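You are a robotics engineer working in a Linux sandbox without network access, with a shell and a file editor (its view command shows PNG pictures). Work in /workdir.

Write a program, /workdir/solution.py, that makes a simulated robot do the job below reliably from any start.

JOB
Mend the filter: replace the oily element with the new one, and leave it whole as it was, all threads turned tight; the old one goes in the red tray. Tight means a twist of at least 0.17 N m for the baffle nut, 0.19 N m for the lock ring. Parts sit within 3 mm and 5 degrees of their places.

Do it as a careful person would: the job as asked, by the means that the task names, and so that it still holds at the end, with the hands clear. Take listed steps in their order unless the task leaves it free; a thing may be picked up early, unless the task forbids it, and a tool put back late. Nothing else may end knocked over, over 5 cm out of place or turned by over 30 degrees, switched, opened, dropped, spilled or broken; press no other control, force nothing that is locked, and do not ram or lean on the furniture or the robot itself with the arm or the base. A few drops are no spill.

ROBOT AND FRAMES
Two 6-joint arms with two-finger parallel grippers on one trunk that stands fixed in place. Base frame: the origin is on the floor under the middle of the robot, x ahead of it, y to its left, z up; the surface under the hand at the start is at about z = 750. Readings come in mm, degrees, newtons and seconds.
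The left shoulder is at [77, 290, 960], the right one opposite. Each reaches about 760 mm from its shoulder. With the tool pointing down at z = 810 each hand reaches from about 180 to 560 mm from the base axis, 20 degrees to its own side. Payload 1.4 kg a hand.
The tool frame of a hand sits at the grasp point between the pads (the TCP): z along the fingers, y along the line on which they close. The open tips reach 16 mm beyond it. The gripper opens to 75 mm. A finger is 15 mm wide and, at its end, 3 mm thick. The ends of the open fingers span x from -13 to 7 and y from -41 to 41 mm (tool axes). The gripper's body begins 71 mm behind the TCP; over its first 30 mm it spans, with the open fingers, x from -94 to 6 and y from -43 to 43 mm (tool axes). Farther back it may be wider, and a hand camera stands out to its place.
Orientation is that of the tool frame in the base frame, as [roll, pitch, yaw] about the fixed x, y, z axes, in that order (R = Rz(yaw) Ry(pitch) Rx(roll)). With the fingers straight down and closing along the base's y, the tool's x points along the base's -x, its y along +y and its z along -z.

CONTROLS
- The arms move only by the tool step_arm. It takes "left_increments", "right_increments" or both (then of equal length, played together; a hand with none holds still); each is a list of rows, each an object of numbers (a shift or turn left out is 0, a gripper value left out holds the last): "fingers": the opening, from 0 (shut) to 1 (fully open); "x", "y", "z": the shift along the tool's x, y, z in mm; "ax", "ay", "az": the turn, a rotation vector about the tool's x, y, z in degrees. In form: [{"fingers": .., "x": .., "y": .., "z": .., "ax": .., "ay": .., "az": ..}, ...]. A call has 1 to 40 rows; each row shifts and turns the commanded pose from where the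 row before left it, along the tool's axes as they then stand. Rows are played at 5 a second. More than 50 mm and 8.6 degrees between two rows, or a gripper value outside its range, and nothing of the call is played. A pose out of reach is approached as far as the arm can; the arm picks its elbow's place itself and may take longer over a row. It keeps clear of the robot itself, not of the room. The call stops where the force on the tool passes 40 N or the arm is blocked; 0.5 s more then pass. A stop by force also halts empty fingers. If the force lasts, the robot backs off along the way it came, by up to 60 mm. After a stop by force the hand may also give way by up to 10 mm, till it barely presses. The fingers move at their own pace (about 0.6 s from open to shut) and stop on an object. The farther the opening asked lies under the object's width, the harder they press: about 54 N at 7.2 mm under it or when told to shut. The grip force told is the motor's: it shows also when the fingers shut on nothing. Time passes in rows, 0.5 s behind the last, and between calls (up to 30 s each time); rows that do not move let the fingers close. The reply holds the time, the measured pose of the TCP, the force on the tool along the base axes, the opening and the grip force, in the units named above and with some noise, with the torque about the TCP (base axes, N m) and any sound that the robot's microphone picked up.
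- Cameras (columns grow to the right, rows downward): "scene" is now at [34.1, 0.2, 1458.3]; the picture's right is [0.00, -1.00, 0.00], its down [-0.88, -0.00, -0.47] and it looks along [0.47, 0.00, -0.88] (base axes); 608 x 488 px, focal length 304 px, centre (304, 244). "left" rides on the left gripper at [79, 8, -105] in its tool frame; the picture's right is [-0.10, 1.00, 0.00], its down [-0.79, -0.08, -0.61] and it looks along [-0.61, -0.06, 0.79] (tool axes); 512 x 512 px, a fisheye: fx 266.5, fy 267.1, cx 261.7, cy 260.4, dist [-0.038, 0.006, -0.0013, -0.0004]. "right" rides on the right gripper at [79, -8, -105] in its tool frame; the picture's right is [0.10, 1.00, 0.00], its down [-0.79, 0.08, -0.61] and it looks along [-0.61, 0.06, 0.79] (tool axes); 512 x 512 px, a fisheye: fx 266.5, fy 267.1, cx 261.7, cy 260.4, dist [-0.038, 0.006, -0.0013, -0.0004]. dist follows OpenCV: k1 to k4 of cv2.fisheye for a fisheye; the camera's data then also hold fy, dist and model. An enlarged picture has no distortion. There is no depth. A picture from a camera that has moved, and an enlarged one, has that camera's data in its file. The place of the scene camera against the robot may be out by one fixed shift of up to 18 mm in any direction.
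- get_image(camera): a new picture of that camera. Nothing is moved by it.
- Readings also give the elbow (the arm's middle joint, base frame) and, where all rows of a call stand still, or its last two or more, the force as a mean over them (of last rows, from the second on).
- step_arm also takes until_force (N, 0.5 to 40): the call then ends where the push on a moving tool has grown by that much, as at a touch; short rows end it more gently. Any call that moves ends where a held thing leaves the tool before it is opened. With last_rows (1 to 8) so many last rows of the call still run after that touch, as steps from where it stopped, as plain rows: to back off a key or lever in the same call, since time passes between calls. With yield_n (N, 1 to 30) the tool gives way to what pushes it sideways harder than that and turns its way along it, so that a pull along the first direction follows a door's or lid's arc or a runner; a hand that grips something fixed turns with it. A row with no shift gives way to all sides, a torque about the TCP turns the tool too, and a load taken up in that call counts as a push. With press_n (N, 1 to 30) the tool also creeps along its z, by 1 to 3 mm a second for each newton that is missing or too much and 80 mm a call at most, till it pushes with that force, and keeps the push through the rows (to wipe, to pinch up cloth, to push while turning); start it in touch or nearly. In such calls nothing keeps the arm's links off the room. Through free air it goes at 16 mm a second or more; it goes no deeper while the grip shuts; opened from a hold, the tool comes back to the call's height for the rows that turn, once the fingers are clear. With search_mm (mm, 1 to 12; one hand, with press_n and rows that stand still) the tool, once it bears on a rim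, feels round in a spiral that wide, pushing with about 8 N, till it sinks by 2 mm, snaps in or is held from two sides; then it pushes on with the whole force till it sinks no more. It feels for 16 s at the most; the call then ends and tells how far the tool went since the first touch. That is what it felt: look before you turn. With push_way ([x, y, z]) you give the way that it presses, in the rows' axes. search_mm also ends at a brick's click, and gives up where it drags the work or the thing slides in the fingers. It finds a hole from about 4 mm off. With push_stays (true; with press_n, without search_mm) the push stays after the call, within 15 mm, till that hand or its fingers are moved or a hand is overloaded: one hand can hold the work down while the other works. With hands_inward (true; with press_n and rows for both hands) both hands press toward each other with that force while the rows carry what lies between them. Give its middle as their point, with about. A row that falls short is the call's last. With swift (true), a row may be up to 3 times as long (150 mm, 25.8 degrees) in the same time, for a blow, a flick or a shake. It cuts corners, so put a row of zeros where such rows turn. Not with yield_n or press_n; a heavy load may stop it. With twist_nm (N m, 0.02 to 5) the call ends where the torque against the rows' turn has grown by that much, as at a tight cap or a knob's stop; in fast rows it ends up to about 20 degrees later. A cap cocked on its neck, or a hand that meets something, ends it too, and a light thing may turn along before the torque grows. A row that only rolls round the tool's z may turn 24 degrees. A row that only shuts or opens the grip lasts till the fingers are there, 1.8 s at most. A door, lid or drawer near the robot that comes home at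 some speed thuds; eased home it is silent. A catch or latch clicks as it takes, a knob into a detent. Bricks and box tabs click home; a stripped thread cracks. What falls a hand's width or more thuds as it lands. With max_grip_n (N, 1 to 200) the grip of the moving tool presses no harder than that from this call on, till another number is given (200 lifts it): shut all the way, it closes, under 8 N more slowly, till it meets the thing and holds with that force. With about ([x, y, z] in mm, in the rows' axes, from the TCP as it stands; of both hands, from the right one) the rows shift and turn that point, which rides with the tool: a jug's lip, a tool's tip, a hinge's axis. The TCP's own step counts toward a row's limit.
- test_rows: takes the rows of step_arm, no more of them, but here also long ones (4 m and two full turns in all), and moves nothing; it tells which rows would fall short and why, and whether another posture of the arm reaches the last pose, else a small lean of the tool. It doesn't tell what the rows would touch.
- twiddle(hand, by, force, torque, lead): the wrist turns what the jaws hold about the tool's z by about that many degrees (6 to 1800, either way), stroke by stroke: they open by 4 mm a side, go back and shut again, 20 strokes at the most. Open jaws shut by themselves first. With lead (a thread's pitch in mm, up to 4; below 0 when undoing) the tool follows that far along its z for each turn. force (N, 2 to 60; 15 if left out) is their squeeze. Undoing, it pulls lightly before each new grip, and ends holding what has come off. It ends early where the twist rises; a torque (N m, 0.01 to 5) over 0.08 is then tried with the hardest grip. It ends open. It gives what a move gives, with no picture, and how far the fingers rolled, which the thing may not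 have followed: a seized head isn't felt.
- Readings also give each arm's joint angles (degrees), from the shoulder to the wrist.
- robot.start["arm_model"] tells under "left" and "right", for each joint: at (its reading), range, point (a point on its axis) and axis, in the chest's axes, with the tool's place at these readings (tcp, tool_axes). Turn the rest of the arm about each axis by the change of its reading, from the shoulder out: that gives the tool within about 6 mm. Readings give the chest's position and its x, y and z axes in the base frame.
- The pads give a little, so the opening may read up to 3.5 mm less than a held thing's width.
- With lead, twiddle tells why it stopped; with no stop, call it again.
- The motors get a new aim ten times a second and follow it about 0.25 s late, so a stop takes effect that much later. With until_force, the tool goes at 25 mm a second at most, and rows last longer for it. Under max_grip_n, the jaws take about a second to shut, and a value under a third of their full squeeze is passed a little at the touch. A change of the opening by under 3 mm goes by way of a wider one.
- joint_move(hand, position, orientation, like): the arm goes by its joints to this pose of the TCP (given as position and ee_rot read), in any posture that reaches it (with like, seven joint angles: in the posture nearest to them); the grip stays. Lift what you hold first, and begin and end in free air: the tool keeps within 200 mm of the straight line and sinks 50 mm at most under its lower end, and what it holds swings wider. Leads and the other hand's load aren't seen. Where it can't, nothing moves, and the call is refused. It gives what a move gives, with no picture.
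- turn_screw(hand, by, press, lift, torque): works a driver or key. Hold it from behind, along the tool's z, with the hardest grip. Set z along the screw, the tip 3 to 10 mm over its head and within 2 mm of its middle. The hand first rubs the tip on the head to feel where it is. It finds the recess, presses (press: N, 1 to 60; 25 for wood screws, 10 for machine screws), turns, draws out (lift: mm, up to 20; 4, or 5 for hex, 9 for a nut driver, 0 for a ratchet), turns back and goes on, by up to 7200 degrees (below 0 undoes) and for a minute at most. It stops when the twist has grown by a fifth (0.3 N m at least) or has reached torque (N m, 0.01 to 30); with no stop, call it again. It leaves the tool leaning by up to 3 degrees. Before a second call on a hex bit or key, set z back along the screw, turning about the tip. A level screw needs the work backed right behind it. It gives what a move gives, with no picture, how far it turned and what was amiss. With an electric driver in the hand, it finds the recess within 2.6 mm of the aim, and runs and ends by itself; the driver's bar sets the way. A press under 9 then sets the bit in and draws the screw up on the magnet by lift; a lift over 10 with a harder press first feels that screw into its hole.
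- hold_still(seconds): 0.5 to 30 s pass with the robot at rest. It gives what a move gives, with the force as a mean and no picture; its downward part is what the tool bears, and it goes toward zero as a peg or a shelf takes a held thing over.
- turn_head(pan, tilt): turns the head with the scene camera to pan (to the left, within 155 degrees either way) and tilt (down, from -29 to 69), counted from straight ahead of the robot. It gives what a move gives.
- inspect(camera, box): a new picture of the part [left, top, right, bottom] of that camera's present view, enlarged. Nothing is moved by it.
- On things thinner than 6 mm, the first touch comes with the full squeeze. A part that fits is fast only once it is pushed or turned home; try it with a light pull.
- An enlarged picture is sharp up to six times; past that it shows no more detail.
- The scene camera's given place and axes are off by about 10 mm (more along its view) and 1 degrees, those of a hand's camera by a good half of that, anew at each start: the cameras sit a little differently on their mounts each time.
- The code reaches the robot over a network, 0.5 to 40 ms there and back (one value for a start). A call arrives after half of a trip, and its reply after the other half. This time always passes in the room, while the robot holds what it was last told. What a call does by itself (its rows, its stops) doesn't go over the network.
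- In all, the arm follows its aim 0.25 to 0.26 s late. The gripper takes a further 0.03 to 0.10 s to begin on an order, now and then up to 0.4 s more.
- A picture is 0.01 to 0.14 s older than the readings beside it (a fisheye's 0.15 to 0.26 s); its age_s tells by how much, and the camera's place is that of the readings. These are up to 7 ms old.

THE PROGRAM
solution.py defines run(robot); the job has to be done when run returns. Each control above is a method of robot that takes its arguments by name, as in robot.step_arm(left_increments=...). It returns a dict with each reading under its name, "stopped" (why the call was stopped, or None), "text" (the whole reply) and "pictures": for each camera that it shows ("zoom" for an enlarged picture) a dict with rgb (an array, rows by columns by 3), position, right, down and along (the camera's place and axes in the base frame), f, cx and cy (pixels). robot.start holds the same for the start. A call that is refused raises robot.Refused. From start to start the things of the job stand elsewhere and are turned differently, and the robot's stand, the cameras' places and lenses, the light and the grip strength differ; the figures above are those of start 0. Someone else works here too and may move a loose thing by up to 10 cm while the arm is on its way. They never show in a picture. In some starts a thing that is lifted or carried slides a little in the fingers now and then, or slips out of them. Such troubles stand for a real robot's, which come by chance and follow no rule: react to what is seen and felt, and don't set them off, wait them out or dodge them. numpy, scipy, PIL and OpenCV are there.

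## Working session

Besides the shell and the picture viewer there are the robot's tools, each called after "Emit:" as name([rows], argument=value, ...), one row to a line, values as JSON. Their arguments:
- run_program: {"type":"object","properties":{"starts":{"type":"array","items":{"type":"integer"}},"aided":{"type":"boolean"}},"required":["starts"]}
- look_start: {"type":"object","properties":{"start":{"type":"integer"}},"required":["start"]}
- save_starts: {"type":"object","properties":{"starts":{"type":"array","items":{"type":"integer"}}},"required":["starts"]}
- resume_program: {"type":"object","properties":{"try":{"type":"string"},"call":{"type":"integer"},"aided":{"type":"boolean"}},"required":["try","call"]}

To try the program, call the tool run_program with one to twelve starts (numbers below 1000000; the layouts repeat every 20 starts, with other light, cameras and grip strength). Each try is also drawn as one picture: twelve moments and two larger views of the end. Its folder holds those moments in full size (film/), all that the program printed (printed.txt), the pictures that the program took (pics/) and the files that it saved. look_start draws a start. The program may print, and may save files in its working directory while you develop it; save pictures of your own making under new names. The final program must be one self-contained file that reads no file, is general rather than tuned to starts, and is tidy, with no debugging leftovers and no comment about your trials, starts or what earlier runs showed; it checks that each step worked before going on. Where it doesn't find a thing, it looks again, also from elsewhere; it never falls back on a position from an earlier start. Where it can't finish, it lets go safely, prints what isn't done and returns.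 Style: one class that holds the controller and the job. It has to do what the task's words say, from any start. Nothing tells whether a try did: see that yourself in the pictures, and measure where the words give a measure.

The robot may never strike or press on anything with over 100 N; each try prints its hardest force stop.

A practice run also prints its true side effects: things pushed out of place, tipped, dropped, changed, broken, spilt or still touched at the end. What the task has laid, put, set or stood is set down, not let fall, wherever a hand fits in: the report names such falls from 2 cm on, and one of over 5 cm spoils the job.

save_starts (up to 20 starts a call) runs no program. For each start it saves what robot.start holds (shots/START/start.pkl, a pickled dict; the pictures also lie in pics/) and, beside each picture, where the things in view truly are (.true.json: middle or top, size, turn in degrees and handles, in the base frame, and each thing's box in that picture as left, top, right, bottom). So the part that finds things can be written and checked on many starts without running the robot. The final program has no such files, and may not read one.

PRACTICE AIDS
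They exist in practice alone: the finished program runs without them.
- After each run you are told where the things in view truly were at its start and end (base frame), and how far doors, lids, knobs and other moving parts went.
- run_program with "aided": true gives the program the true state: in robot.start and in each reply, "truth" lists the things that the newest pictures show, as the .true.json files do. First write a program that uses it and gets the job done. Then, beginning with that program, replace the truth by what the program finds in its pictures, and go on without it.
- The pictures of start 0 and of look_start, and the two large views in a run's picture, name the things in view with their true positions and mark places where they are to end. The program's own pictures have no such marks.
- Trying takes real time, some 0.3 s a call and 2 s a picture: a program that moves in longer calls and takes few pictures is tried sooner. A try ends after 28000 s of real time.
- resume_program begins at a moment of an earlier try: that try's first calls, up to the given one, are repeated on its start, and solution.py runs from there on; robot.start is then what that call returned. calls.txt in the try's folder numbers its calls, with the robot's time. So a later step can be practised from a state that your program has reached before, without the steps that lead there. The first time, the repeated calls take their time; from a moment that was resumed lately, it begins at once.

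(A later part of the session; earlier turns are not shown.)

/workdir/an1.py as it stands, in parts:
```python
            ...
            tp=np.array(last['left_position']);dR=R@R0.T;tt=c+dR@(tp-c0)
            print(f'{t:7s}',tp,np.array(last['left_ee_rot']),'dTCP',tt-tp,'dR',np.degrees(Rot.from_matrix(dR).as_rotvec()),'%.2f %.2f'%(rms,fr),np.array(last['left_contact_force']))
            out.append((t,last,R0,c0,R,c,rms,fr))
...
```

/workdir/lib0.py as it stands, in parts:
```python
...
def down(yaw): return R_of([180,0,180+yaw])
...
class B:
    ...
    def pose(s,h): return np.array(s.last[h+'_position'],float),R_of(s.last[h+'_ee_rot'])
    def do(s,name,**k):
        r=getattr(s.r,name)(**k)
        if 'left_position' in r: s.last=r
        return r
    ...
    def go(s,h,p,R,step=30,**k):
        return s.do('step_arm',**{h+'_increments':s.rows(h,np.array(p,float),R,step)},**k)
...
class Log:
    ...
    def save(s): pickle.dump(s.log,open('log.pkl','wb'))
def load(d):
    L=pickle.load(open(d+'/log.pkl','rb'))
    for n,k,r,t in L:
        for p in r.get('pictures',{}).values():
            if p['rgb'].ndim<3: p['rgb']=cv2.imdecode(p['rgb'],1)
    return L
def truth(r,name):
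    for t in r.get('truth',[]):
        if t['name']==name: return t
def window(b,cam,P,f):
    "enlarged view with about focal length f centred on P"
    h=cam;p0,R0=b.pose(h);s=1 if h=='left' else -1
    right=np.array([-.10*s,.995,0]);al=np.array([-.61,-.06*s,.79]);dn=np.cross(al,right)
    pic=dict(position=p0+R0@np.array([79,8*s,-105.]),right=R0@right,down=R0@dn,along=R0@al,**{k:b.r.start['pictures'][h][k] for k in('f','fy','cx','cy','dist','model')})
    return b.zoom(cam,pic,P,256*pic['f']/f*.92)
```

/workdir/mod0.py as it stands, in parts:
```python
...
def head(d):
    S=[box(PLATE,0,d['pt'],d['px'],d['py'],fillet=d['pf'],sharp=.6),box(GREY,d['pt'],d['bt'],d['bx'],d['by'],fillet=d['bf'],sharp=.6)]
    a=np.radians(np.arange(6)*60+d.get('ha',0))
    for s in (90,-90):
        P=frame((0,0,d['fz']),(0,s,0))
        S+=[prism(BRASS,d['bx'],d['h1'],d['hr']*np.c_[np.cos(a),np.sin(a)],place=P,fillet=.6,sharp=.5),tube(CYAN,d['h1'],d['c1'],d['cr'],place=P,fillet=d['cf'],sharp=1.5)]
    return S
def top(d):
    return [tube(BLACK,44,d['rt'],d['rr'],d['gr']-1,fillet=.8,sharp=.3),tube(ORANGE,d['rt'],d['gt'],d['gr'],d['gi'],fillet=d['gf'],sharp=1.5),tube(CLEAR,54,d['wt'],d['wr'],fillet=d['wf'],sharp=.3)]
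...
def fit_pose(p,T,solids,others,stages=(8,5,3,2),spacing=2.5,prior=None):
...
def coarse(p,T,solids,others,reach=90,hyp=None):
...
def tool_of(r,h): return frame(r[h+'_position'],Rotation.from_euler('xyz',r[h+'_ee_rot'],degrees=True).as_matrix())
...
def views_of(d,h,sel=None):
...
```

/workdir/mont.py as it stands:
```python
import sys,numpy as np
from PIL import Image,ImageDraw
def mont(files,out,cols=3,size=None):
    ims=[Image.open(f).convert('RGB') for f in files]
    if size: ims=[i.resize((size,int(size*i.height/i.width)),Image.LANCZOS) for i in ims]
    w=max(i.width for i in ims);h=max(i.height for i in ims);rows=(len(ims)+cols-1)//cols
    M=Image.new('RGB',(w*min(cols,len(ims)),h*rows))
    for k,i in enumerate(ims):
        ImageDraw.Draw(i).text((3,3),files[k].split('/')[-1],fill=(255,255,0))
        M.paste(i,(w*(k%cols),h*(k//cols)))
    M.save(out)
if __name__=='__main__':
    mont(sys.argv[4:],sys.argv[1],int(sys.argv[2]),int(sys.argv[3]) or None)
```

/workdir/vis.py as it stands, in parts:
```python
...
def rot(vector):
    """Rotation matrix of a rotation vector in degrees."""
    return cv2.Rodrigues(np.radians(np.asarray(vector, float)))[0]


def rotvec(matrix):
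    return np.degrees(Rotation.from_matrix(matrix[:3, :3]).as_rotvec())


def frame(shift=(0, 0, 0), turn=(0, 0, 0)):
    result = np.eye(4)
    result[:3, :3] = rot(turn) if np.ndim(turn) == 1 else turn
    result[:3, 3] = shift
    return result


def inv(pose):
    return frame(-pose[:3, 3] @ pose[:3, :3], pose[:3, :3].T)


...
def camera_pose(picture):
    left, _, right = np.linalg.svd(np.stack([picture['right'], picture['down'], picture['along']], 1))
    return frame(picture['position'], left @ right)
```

View /workdir/v/a.png

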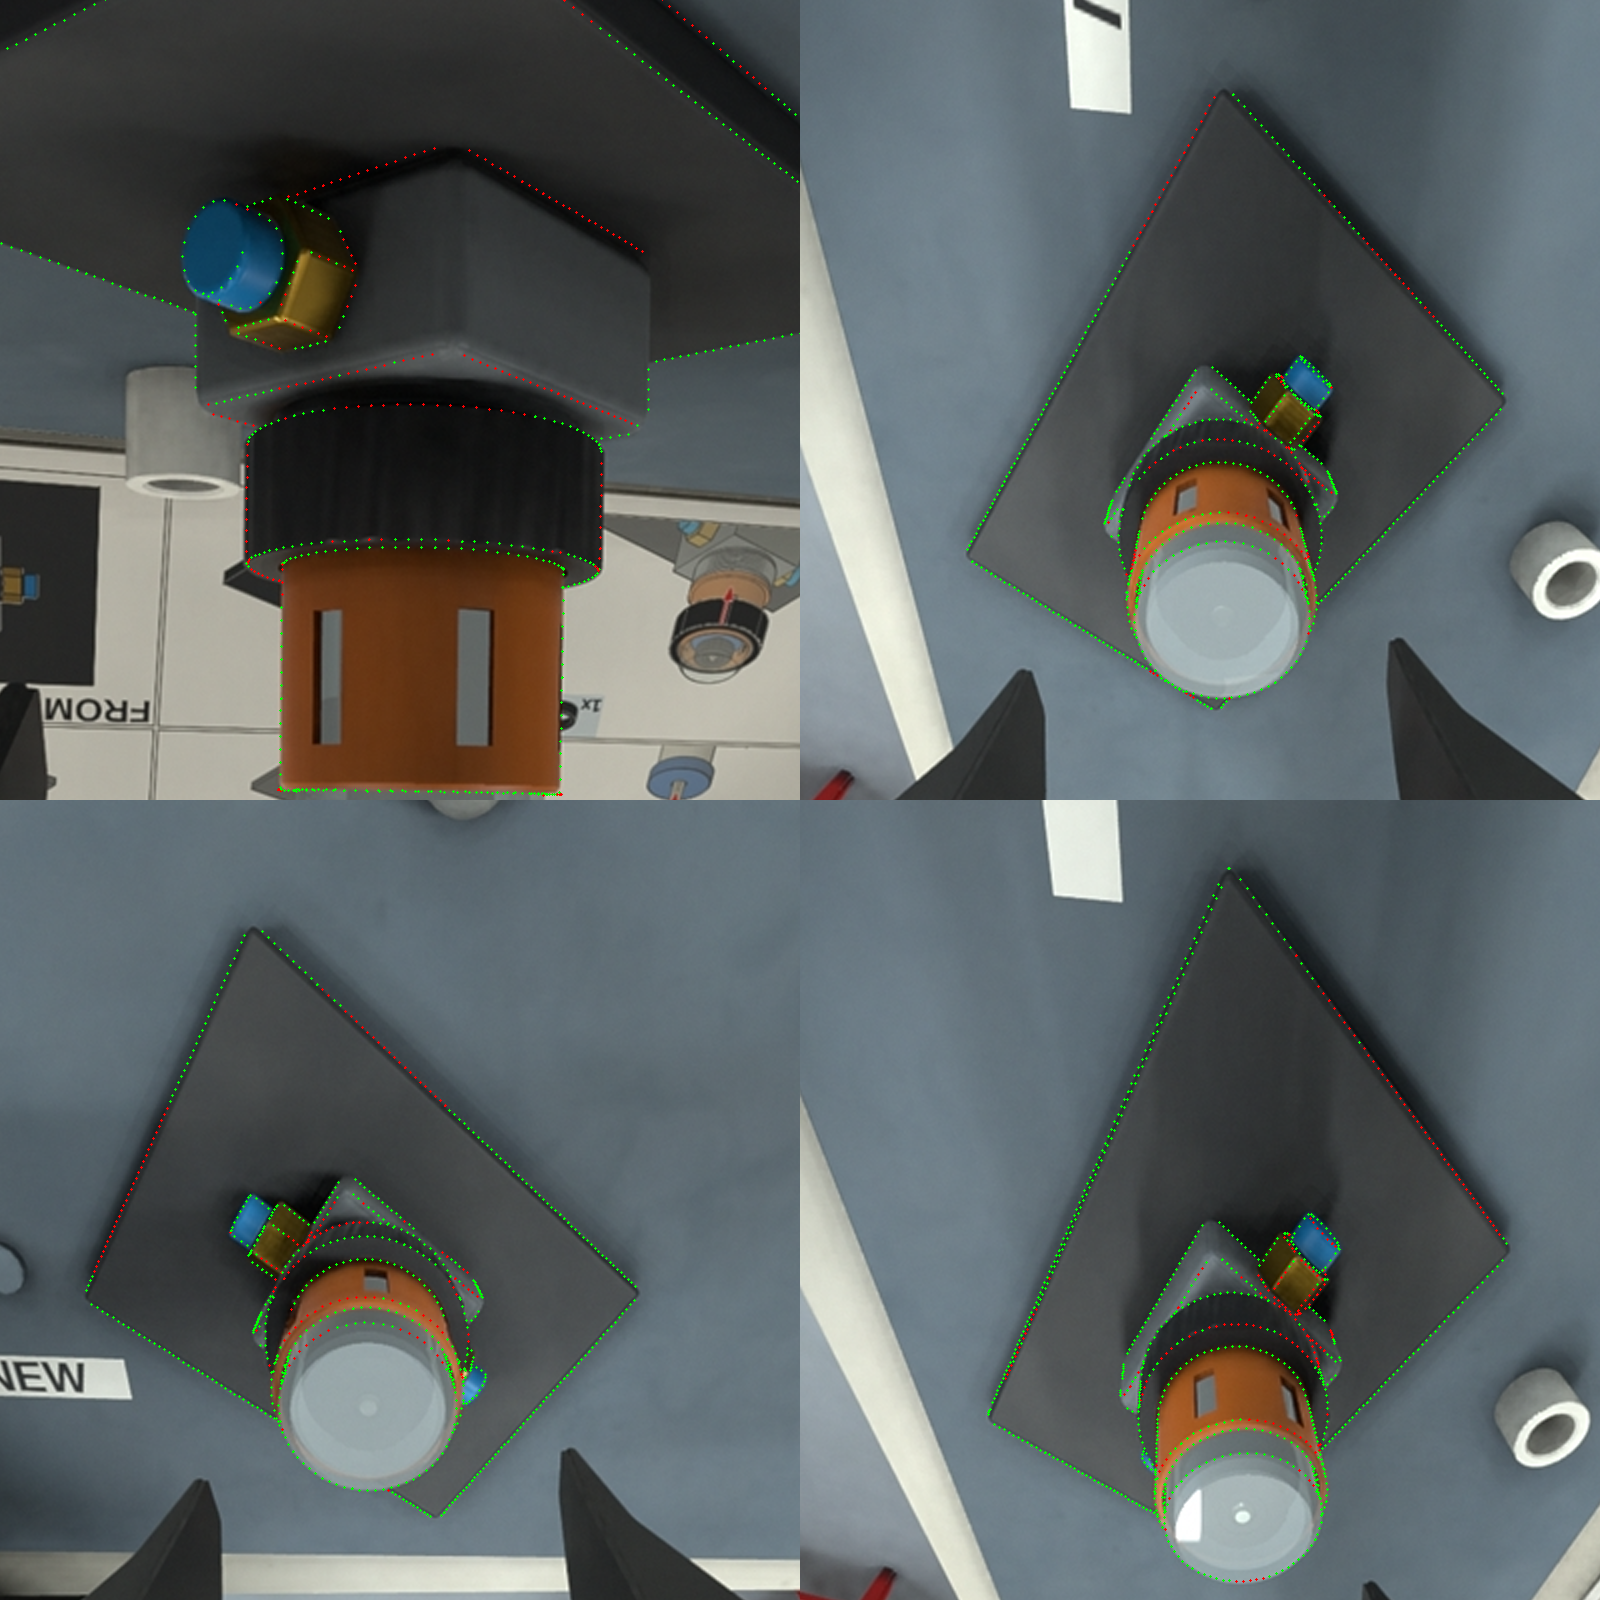

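```bash
cd /workdir; cat > an5.py <<'EOF'
from mod0 import *
import pickle,sys
np.set_printoptions(precision=2,suppress=True,linewidth=200)
d=pickle.load(open('d.pkl','rb'));d.update(gf=0.1,wf=.3)
for run in ('runs/004_start0','runs/004_start4'):
    V=[v for v in views_of(run,'left') if v['tag']!='fingers'];out=[]
    for v in V:
        S=head(d)+top(d);T,sc=coarse(v['p'],v['T'],S,v['O']);T,M,r,cl=fit_pose(v['p'],T,S,v['O'],stages=(12,8,5,3,2))
        C0=camera_pose(v['p']);C=v['H']@inv(T);X=tool_of(v['last_r'],'left');Xt=C@inv(C0)@X
        q=np.average((abs(r)<1)*cl,weights=M.weights)
        out.append(dict(tag=v['tag'],C0=C0,C=C,X=X,q=q,r=v['last_r'],H=v['H']))
        if not v['tag'].startswith('step'): print(f"{v['tag']:7s}",'dTCP',Xt[:3,3]-X[:3,3],'dR',rotvec(Xt@inv(X)),'%.2f'%q)
    pickle.dump(out,open(run+'/fit.pkl','wb'))
EOF
python3 an5.py
cat > an6.py <<'EOF'
from vis import *
import pickle
np.set_printoptions(precision=2,suppress=True,linewidth=200)
def chain(m,q,extra=None):
    T=np.eye(4)
    for a,pt,ax,qi in zip(m['at'],m['point'],m['axis'],q):
        R=rot(np.array(ax)*(qi-a));T=T@frame(np.array(pt)-R@pt,R)
    return T@frame(m['tcp'],np.array(m['tool_axes']).T)
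if __name__=='__main__':
  for s in (0,1,2,3):
    S=pickle.load(open(f'shots/{s}/start.pkl','rb'))
    for h in ('left','right'):
        m=S['arm_model'][h];q=[0,0,0,90,90,90,0];T=chain(m,q);print(s,h,T[:3,3],rotvec(T@inv(frame(turn=(0,180,0)))),S['chest position'],'|',chain(m,S[h+'_joint angles'])[:3,3]+S['chest position']-S[h+'_position'])
        C=camera_pose(S['pictures'][h]);X=frame(S[h+'_position'],Rotation.from_euler('xyz',S[h+'_ee_rot'],degrees=True).as_matrix());K=inv(X)@C;print('    cam',K[:3,3],rotvec(K),S['pictures'][h]['f'],S[h+'_finger_gap'])
  S=pickle.load(open(f'shots/0/start.pkl','rb'));m=S['arm_model']['left']
  print(np.array([chain(m,o['r']['left_joint angles'])[:3,3]+S['chest position']-o['X'][:3,3] for o in pickle.load(open('runs/004_start0/fit.pkl','rb'))[:12]]).T)
EOF
python3 an6.py
```

```text
yaw0    dTCP [ 5.75 -6.09  3.59] dR [-1.26 -3.22  0.94] 0.89
yaw30   dTCP [ 4.28 -3.78  3.7 ] dR [-1.03 -3.18  0.51] 0.88
yaw60   dTCP [2.16 0.06 4.27] dR [-0.69 -3.1   0.46] 0.85
yaw90   dTCP [-1.57  2.14  5.47] dR [-0.52 -2.99  0.48] 0.95
yaw60   dTCP [3.22 2.27 5.17] dR [-0.67 -3.11  0.92] 0.88
yaw30   dTCP [ 5.75 -2.23  3.96] dR [-1.04 -3.16  0.89] 0.89
yaw0    dTCP [ 5.52 -6.63  3.68] dR [-1.33 -3.16  0.9 ] 0.90
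yaw-30  dTCP [  3.82 -11.29   3.48] dR [-1.54 -2.98  0.93] 0.90
yaw-60  dTCP [  0.24 -14.18   4.72] dR [-1.81 -2.73  0.87] 0.87
yaw-90  dTCP [ -4.26 -14.94   5.57] dR [-1.9  -2.49  0.88] 0.86
yaw-60  dTCP [ -1.89 -15.61   5.2 ] dR [-1.89 -2.72  0.45] 0.88
yaw0    dTCP [ 4.36 -8.46  3.53] dR [-1.39 -3.12  0.49] 0.88
pos     dTCP [ 4.3  -8.56  2.51] dR [-1.36 -3.16  0.57] 0.89
pos     dTCP [ 5.54 -8.12  3.37] dR [-1.5  -2.9   0.78] 0.90
pos     dTCP [ 4.58 -8.69  3.66] dR [-0.98 -3.2   0.75] 0.90
pos     dTCP [ 6.12 -6.9   1.4 ] dR [-1.51 -2.79  0.99] 0.90
pos     dTCP [ 4.56 -8.33  3.04] dR [-1.32 -3.09  0.65] 0.93
pos     dTCP [ 5.85 -6.88  2.72] dR [-1.27 -3.1   0.85] 0.89
tilt    dTCP [ 5.54 -7.09  2.38] dR [-1.01 -3.22  0.68] 0.89
tilt    dTCP [ 4.77 -7.96  4.18] dR [-1.54 -2.9   0.78] 0.87
tilt    dTCP [ 3.01 -7.41  8.37] dR [-1.32 -2.95  0.8 ] 0.87
tilt    dTCP [ 4.63 -8.22  3.82] dR [-1.36 -3.17  0.59] 0.88
yaw0    dTCP [ 8.79 -7.24  1.93] dR [ 1.84 -3.05 -3.07] 0.87
yaw30   dTCP [ 6.6  -6.03  0.27] dR [ 1.99 -2.81 -3.57] 0.87
yaw60   dTCP [ 5.16 -3.35  0.06] dR [ 2.12 -2.66 -3.48] 0.91
yaw90   dTCP [ 2.14 -2.11  0.46] dR [ 2.16 -2.54 -3.5 ] 0.91
yaw60   dTCP [ 6.23 -1.27  0.49] dR [ 2.18 -2.69 -2.99] 0.92
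yaw30   dTCP [ 8.11 -4.03  0.82] dR [ 1.98 -2.82 -3.13] 0.88
yaw0    dTCP [ 8.66 -7.34  1.98] dR [ 1.83 -3.02 -3.07] 0.88
yaw-30  dTCP [ 7.4  -9.98  1.86] dR [ 1.59 -2.89 -3.22] 0.86
yaw-60  dTCP [  4.99 -11.67   3.53] dR [ 1.47 -3.08 -3.04] 0.90
yaw-90  dTCP [  2.26 -11.32   4.23] dR [ 1.39 -3.14 -3.08] 0.92
yaw-60  dTCP [  3.41 -13.8    4.2 ] dR [ 1.44 -3.2  -3.4 ] 0.89
yaw0    dTCP [ 7.3  -9.33  1.64] dR [ 1.78 -3.01 -3.47] 0.90
pos     dTCP [ 7.25 -9.17  1.33] dR [ 1.85 -2.93 -3.45] 0.89
pos     dTCP [ 8.92 -7.59  1.41] dR [ 1.73 -2.96 -2.96] 0.89
pos     dTCP [ 7.79 -8.81  2.15] dR [ 2.07 -2.81 -3.38] 0.91
pos     dTCP [ 8.75 -7.04  1.97] dR [ 2.05 -2.8  -3.18] 0.90
pos     dTCP [ 8.64 -6.82  2.04] dR [ 2.02 -2.84 -3.16] 0.88
pos     dTCP [ 8.32 -7.16  1.87] dR [ 1.82 -2.98 -3.12] 0.87
tilt    dTCP [ 7.21 -8.37  0.09] dR [ 1.94 -3.23 -3.4 ] 0.81
tilt    dTCP [ 8.18 -7.98  2.66] dR [ 1.78 -2.68 -3.15] 0.86
tilt    dTCP [ 5.67 -7.77  4.23] dR [ 2.49 -3.08 -2.39] 0.85
tilt    dTCP [ 7.15 -9.44  2.07] dR [ 1.94 -2.99 -3.36] 0.90
0 left [281.   299.97  83.74] [-0.    0.   -0.01] [-0.1, -0.2, 960.2] | [ 0.01 -0.63  0.32]
    cam [  78.63    7.03 -105.28] [-28.38 -31.44  91.88] 266.5 74.6
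0 right [ 281.03 -300.01   83.68] [0. 0. 0.] [-0.1, -0.2, 960.2] | [ 0.15 -0.39  0.28]
    cam [  80.04   -8.48 -104.1 ] [-30.51 -27.77  81.16] 266.5 75.3
1 left [281.01 300.03  83.73] [0.01 0.   0.  ] [-0.1, 0.0, 960.1] | [-0.1   0.04  0.06]
    cam [  79.12    8.14 -105.28] [-28.46 -31.33  91.78] 266.5 75.0
1 right [ 280.99 -300.     83.66] [-0.01 -0.   -0.  ] [-0.1, 0.0, 960.1] | [0.03 0.02 0.04]
    cam [  77.84   -7.47 -103.37] [-30.57 -27.72  81.13] 266.5 75.1
2 left [281.01 299.96  83.72] [-0.    0.01 -0.01] [0.1, 0.1, 960.0] | [-0.18 -0.17  0.04]
    cam [  78.68    6.8  -105.61] [-28.4  -31.18  91.7 ] 266.5 75.0
2 right [ 280.99 -299.96   83.72] [-0.  0.  0.] [0.1, 0.1, 960.0] | [ 0.26 -0.01 -0.13]
    cam [  79.68   -8.45 -104.25] [-30.55 -27.55  81.11] 266.5 75.1
3 left [281.02 299.99  83.71] [-0.   -0.01  0.01] [-0.0, 0.0, 960.0] | [0.22 0.13 0.05]
    cam [  78.89    7.33 -105.57] [-28.54 -31.37  91.76] 266.5 74.6
3 right [ 281.05 -300.05   83.72] [-0.01 -0.01 -0.  ] [-0.0, 0.0, 960.0] | [-0.06 -0.37 -0.22]
    cam [  80.     -8.08 -104.33] [-30.74 -27.77  81.09] 266.5 75.1
[[-0.51 -0.44 -0.32  0.16  0.04  0.03 -0.28 -0.01  0.22  0.17 -0.16 -0.4 ]
 [-0.19  0.25 -0.09 -0.21 -0.59 -0.05 -0.69 -0.3  -0.06 -0.49 -0.21 -0.59]
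 [-0.39 -0.25 -0.24  0.47  0.34  0.37  0.16  0.09  0.15  0.39  0.31 -0.04]]
```

```bash
cd /workdir; cat > an7.py <<'EOF'
from vis import *
from an6 import chain
import pickle
from scipy.optimize import least_squares
np.set_printoptions(precision=2,suppress=True,linewidth=220)
for s in (0,4):
    O=pickle.load(open(f'runs/004_start{s}/fit.pkl','rb'));S=pickle.load(open(f'shots/{s}/start.pkl','rb'));m=S['arm_model']['left']
    K=inv(O[0]['X'])@O[0]['C0'];A=O[:22]
    def err(o,x,mode):
        X=o['X'];q=np.array(o['r']['left_joint angles'])
        if mode>=1:
            dq=np.zeros(7);dq[[0,1,3,4,5,6]]=x[12:18];X=frame((0,0,960))@chain(m,q+dq)@inv(frame((0,0,960))@chain(m,q))@X
        P=frame(o['H'][:3,3])
        Xt=P@frame(x[:3],x[3:6])@inv(P)@X;Xm=o['C']@inv(K@frame(x[6:9],x[9:12]))
        return np.r_[Xm[:3,3]-Xt[:3,3],rotvec(Xm@inv(Xt))*4]
    for mode in (0,1):
        n=12+6*mode
        f=lambda x:np.r_[np.concatenate([err(o,x,mode) for o in A]),x*np.r_[[.02]*3,[.1]*3,[.1]*3,[1]*3,[.3]*6][:n]]
        x=least_squares(f,np.zeros(n)).x;E=np.array([err(o,x,mode) for o in A]);print(s,mode,x,'\n rms',E.std(0)/[1,1,1,4,4,4])
    az=np.arctan2(O[0]['X'][1,3]-300,O[0]['X'][0,3]-60);Q=rot((0,0,np.degrees(az)))
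    print('radial/tang/z residual');print((E[:,:3]@Q).T);print('force');print((np.array([o['r']['left_contact_force'] for o in A])@Q).T)
    if s==0:
      for k in 'xyz':
        B=[o for o in O if o['tag']=='step'+k];X0=B[0]['X'];i='xyz'.index(k)
        print(k,'read',np.array([(inv(X0)@o['X'])[i,3] for o in B]));T0=B[0]['C']@inv(K);print(k,'true',np.array([(inv(T0)@o['C']@inv(K))[i,3] for o in B]))
EOF
python3 an7.py
```

```text
0 0 [ 3.79 -9.9  -0.08 -1.14 -2.47  0.59  4.38  6.5   0.82 -0.62  0.35  0.11] 
 rms [1.04 0.92 1.43 0.15 0.14 0.18]
0 1 [-13.3    3.53   1.48   0.8    0.16   0.56   4.36   5.41   0.85  -0.27   0.32   0.1    0.1   -0.3    0.2   -3.5    0.08   0.15] 
 rms [0.73 0.87 0.51 0.07 0.07 0.18]
radial/tang/z residual
[[-0.16 -0.08  0.1  -0.28 -0.02  0.19  0.18  0.18  0.02 -0.29 -0.29  0.12 -0.23  0.12  0.31 -0.09  0.21  0.35  0.12  0.08 -0.5  -0.04]
 [ 1.21 -0.73 -0.81 -0.84  1.16  1.22  0.84  0.71  0.88  0.45 -1.46 -1.15 -1.11  1.44 -1.7   2.19 -1.29  0.76 -0.6   0.63 -0.86 -0.94]
 [-0.08 -0.05  0.34  0.52  0.44  0.44  0.12  0.12  0.4   0.16  0.38  0.17 -0.73  0.22 -0.04 -1.85 -0.59  0.2  -0.19 -0.14  0.15 -0.  ]]
force
[[-5.14  2.52  5.02  4.24 -5.05 -6.71 -2.78  4.37  5.18  4.37 -3.85 -2.93 -4.38  6.84 -1.61 -8.81  1.66  6.61  3.15  5.7   5.04 -5.72]
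 [ 1.6  -0.33  0.2   0.23 -0.98  0.52  0.01 -0.43  0.32 -0.93 -0.56 -0.61  0.29 -0.04 -0.86  0.8   0.14  0.92  1.16 -0.03 -0.16 -0.11]
 [-1.1   1.2   1.    0.   -0.6  -1.2   0.4   0.6   0.5   0.9  -0.7  -0.8  -1.7   2.2  -2.2  -3.6   1.7   0.9  -0.4   0.3  -0.6  -2.2 ]]
x read [ 0.   -0.    0.15  1.53  1.51  1.44  1.35  0.04 -0.04 -0.63 -1.5  -2.61 -2.67 -2.65 -2.39 -2.25]
x true [-0.    0.    0.04  1.39  1.44  1.4   1.34  0.05 -0.05 -0.72 -1.52 -2.77 -2.84 -2.85 -2.62 -2.56]
y read [ 0.    0.39  1.11  1.79  1.81  1.59  1.26  1.26  0.62  0.06 -0.44 -0.58 -0.5   0.   -0.06  0.86]
y true [0.   0.15 0.94 1.65 1.66 1.73 1.78 1.79 1.75 1.75 1.64 1.55 1.51 1.51 1.47 1.47]
z read [0.   0.2  1.19 1.29 1.39 1.39 1.29 1.29 1.29 1.09 1.09 0.38 0.28 0.28 0.28 0.28]
z true [-0.    0.2   1.19  1.24  1.28  1.33  1.23  1.32  1.26  1.09  1.06  0.48  0.42  0.43  0.39  0.39]
4 0 [ 8.9  -2.59 -0.4   1.67 -2.65 -2.42  3.71  5.4   1.7  -0.15 -0.2   0.86] 
 rms [1.03 1.12 1.28 0.14 0.12 0.23]
4 1 [-6.68 -7.13  6.28  0.29  0.22 -0.32  0.76  2.8   4.45 -0.04 -0.06  0.2   0.37 -0.59  1.57 -2.88  2.87 -2.41] 
 rms [0.64 0.94 0.26 0.07 0.06 0.17]
radial/tang/z residual
[[ 0.02  0.21 -0.08  0.08  0.06 -0.06  0.13  0.07 -0.12 -0.08 -0.06  0.11  0.09  0.36  0.06 -0.06 -0.27  0.21 -0.1   0.18 -0.44 -0.35]
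 [ 1.11 -0.96 -1.11 -1.01  1.8   1.4   1.19  0.63  0.72  0.72 -1.81 -1.22 -1.27  0.96 -1.41  0.64  0.85  1.23 -0.65  0.48 -1.07 -1.23]
 [ 0.25 -0.27 -0.11  0.22  0.51  0.08  0.11 -0.54 -0.17 -0.09  0.29  0.23 -0.26 -0.08  0.02 -0.18 -0.24  0.19 -0.42 -0.05  0.35  0.16]]
force
[[-13.45   8.01   6.07   4.13  -5.57  -0.96  -8.15   7.75   6.74   7.17  -6.14  -8.16   0.2    6.55  -6.32  -6.72  -7.93  -8.25   5.16   1.46   5.8   -4.59]
 [  0.92   0.32   0.43  -0.05  -0.47   0.23   0.29   0.17  -0.1    0.16   0.46  -0.07  -1.28   0.02  -1.17  -0.12   0.31   0.46  -0.01   0.3   -0.09  -0.35]
 [ -3.4    0.8    0.2   -0.1   -1.3    0.5   -2.6    0.7    1.2    1.3   -1.7   -1.3   -0.7    2.4   -2.    -2.7   -3.5   -1.6    1.     0.6    0.7    0.1 ]]
```

```bash
cd /workdir
cat lib0.py > solution.py; cat >> solution.py <<'EOF'
def run(robot):
    robot=Log(robot)
    try: job(robot)
    finally: robot.save()
def job(robot):
    b=B(robot)
    F=np.array(truth(robot.start,'filter head')['centre'])*[1,1,0]
    u=np.array([.707,-.707,0])
    b.go('right',[280,-330,1000],down(0))
    for h,P,yaw in (('left',F-u*100+[0,0,870],135-90),('right',F+u*60+[0,0,900],0)):
        if h=='left': P=F-u*150+[0,0,840];yaw=45
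        else: P=F+u*110+[-20,-20,860];yaw=45
        b.go(h,[P[0],P[1],960],down(yaw));b.go(h,P,down(yaw))
        robot.tag=h
        for g in (1,.66,.33,0):
            b.do('step_arm',**{h+'_increments':[{'fingers':g},{}]});b.do('hold_still',seconds=.5);p,R=b.pose(h);window(b,h,p+R[:,2]*4,700)
        b.go(h,[P[0],P[1],960],down(yaw))
        if h=='left': b.go(h,[280,330,1000],down(0))
EOF
```

```text
(no output)
```

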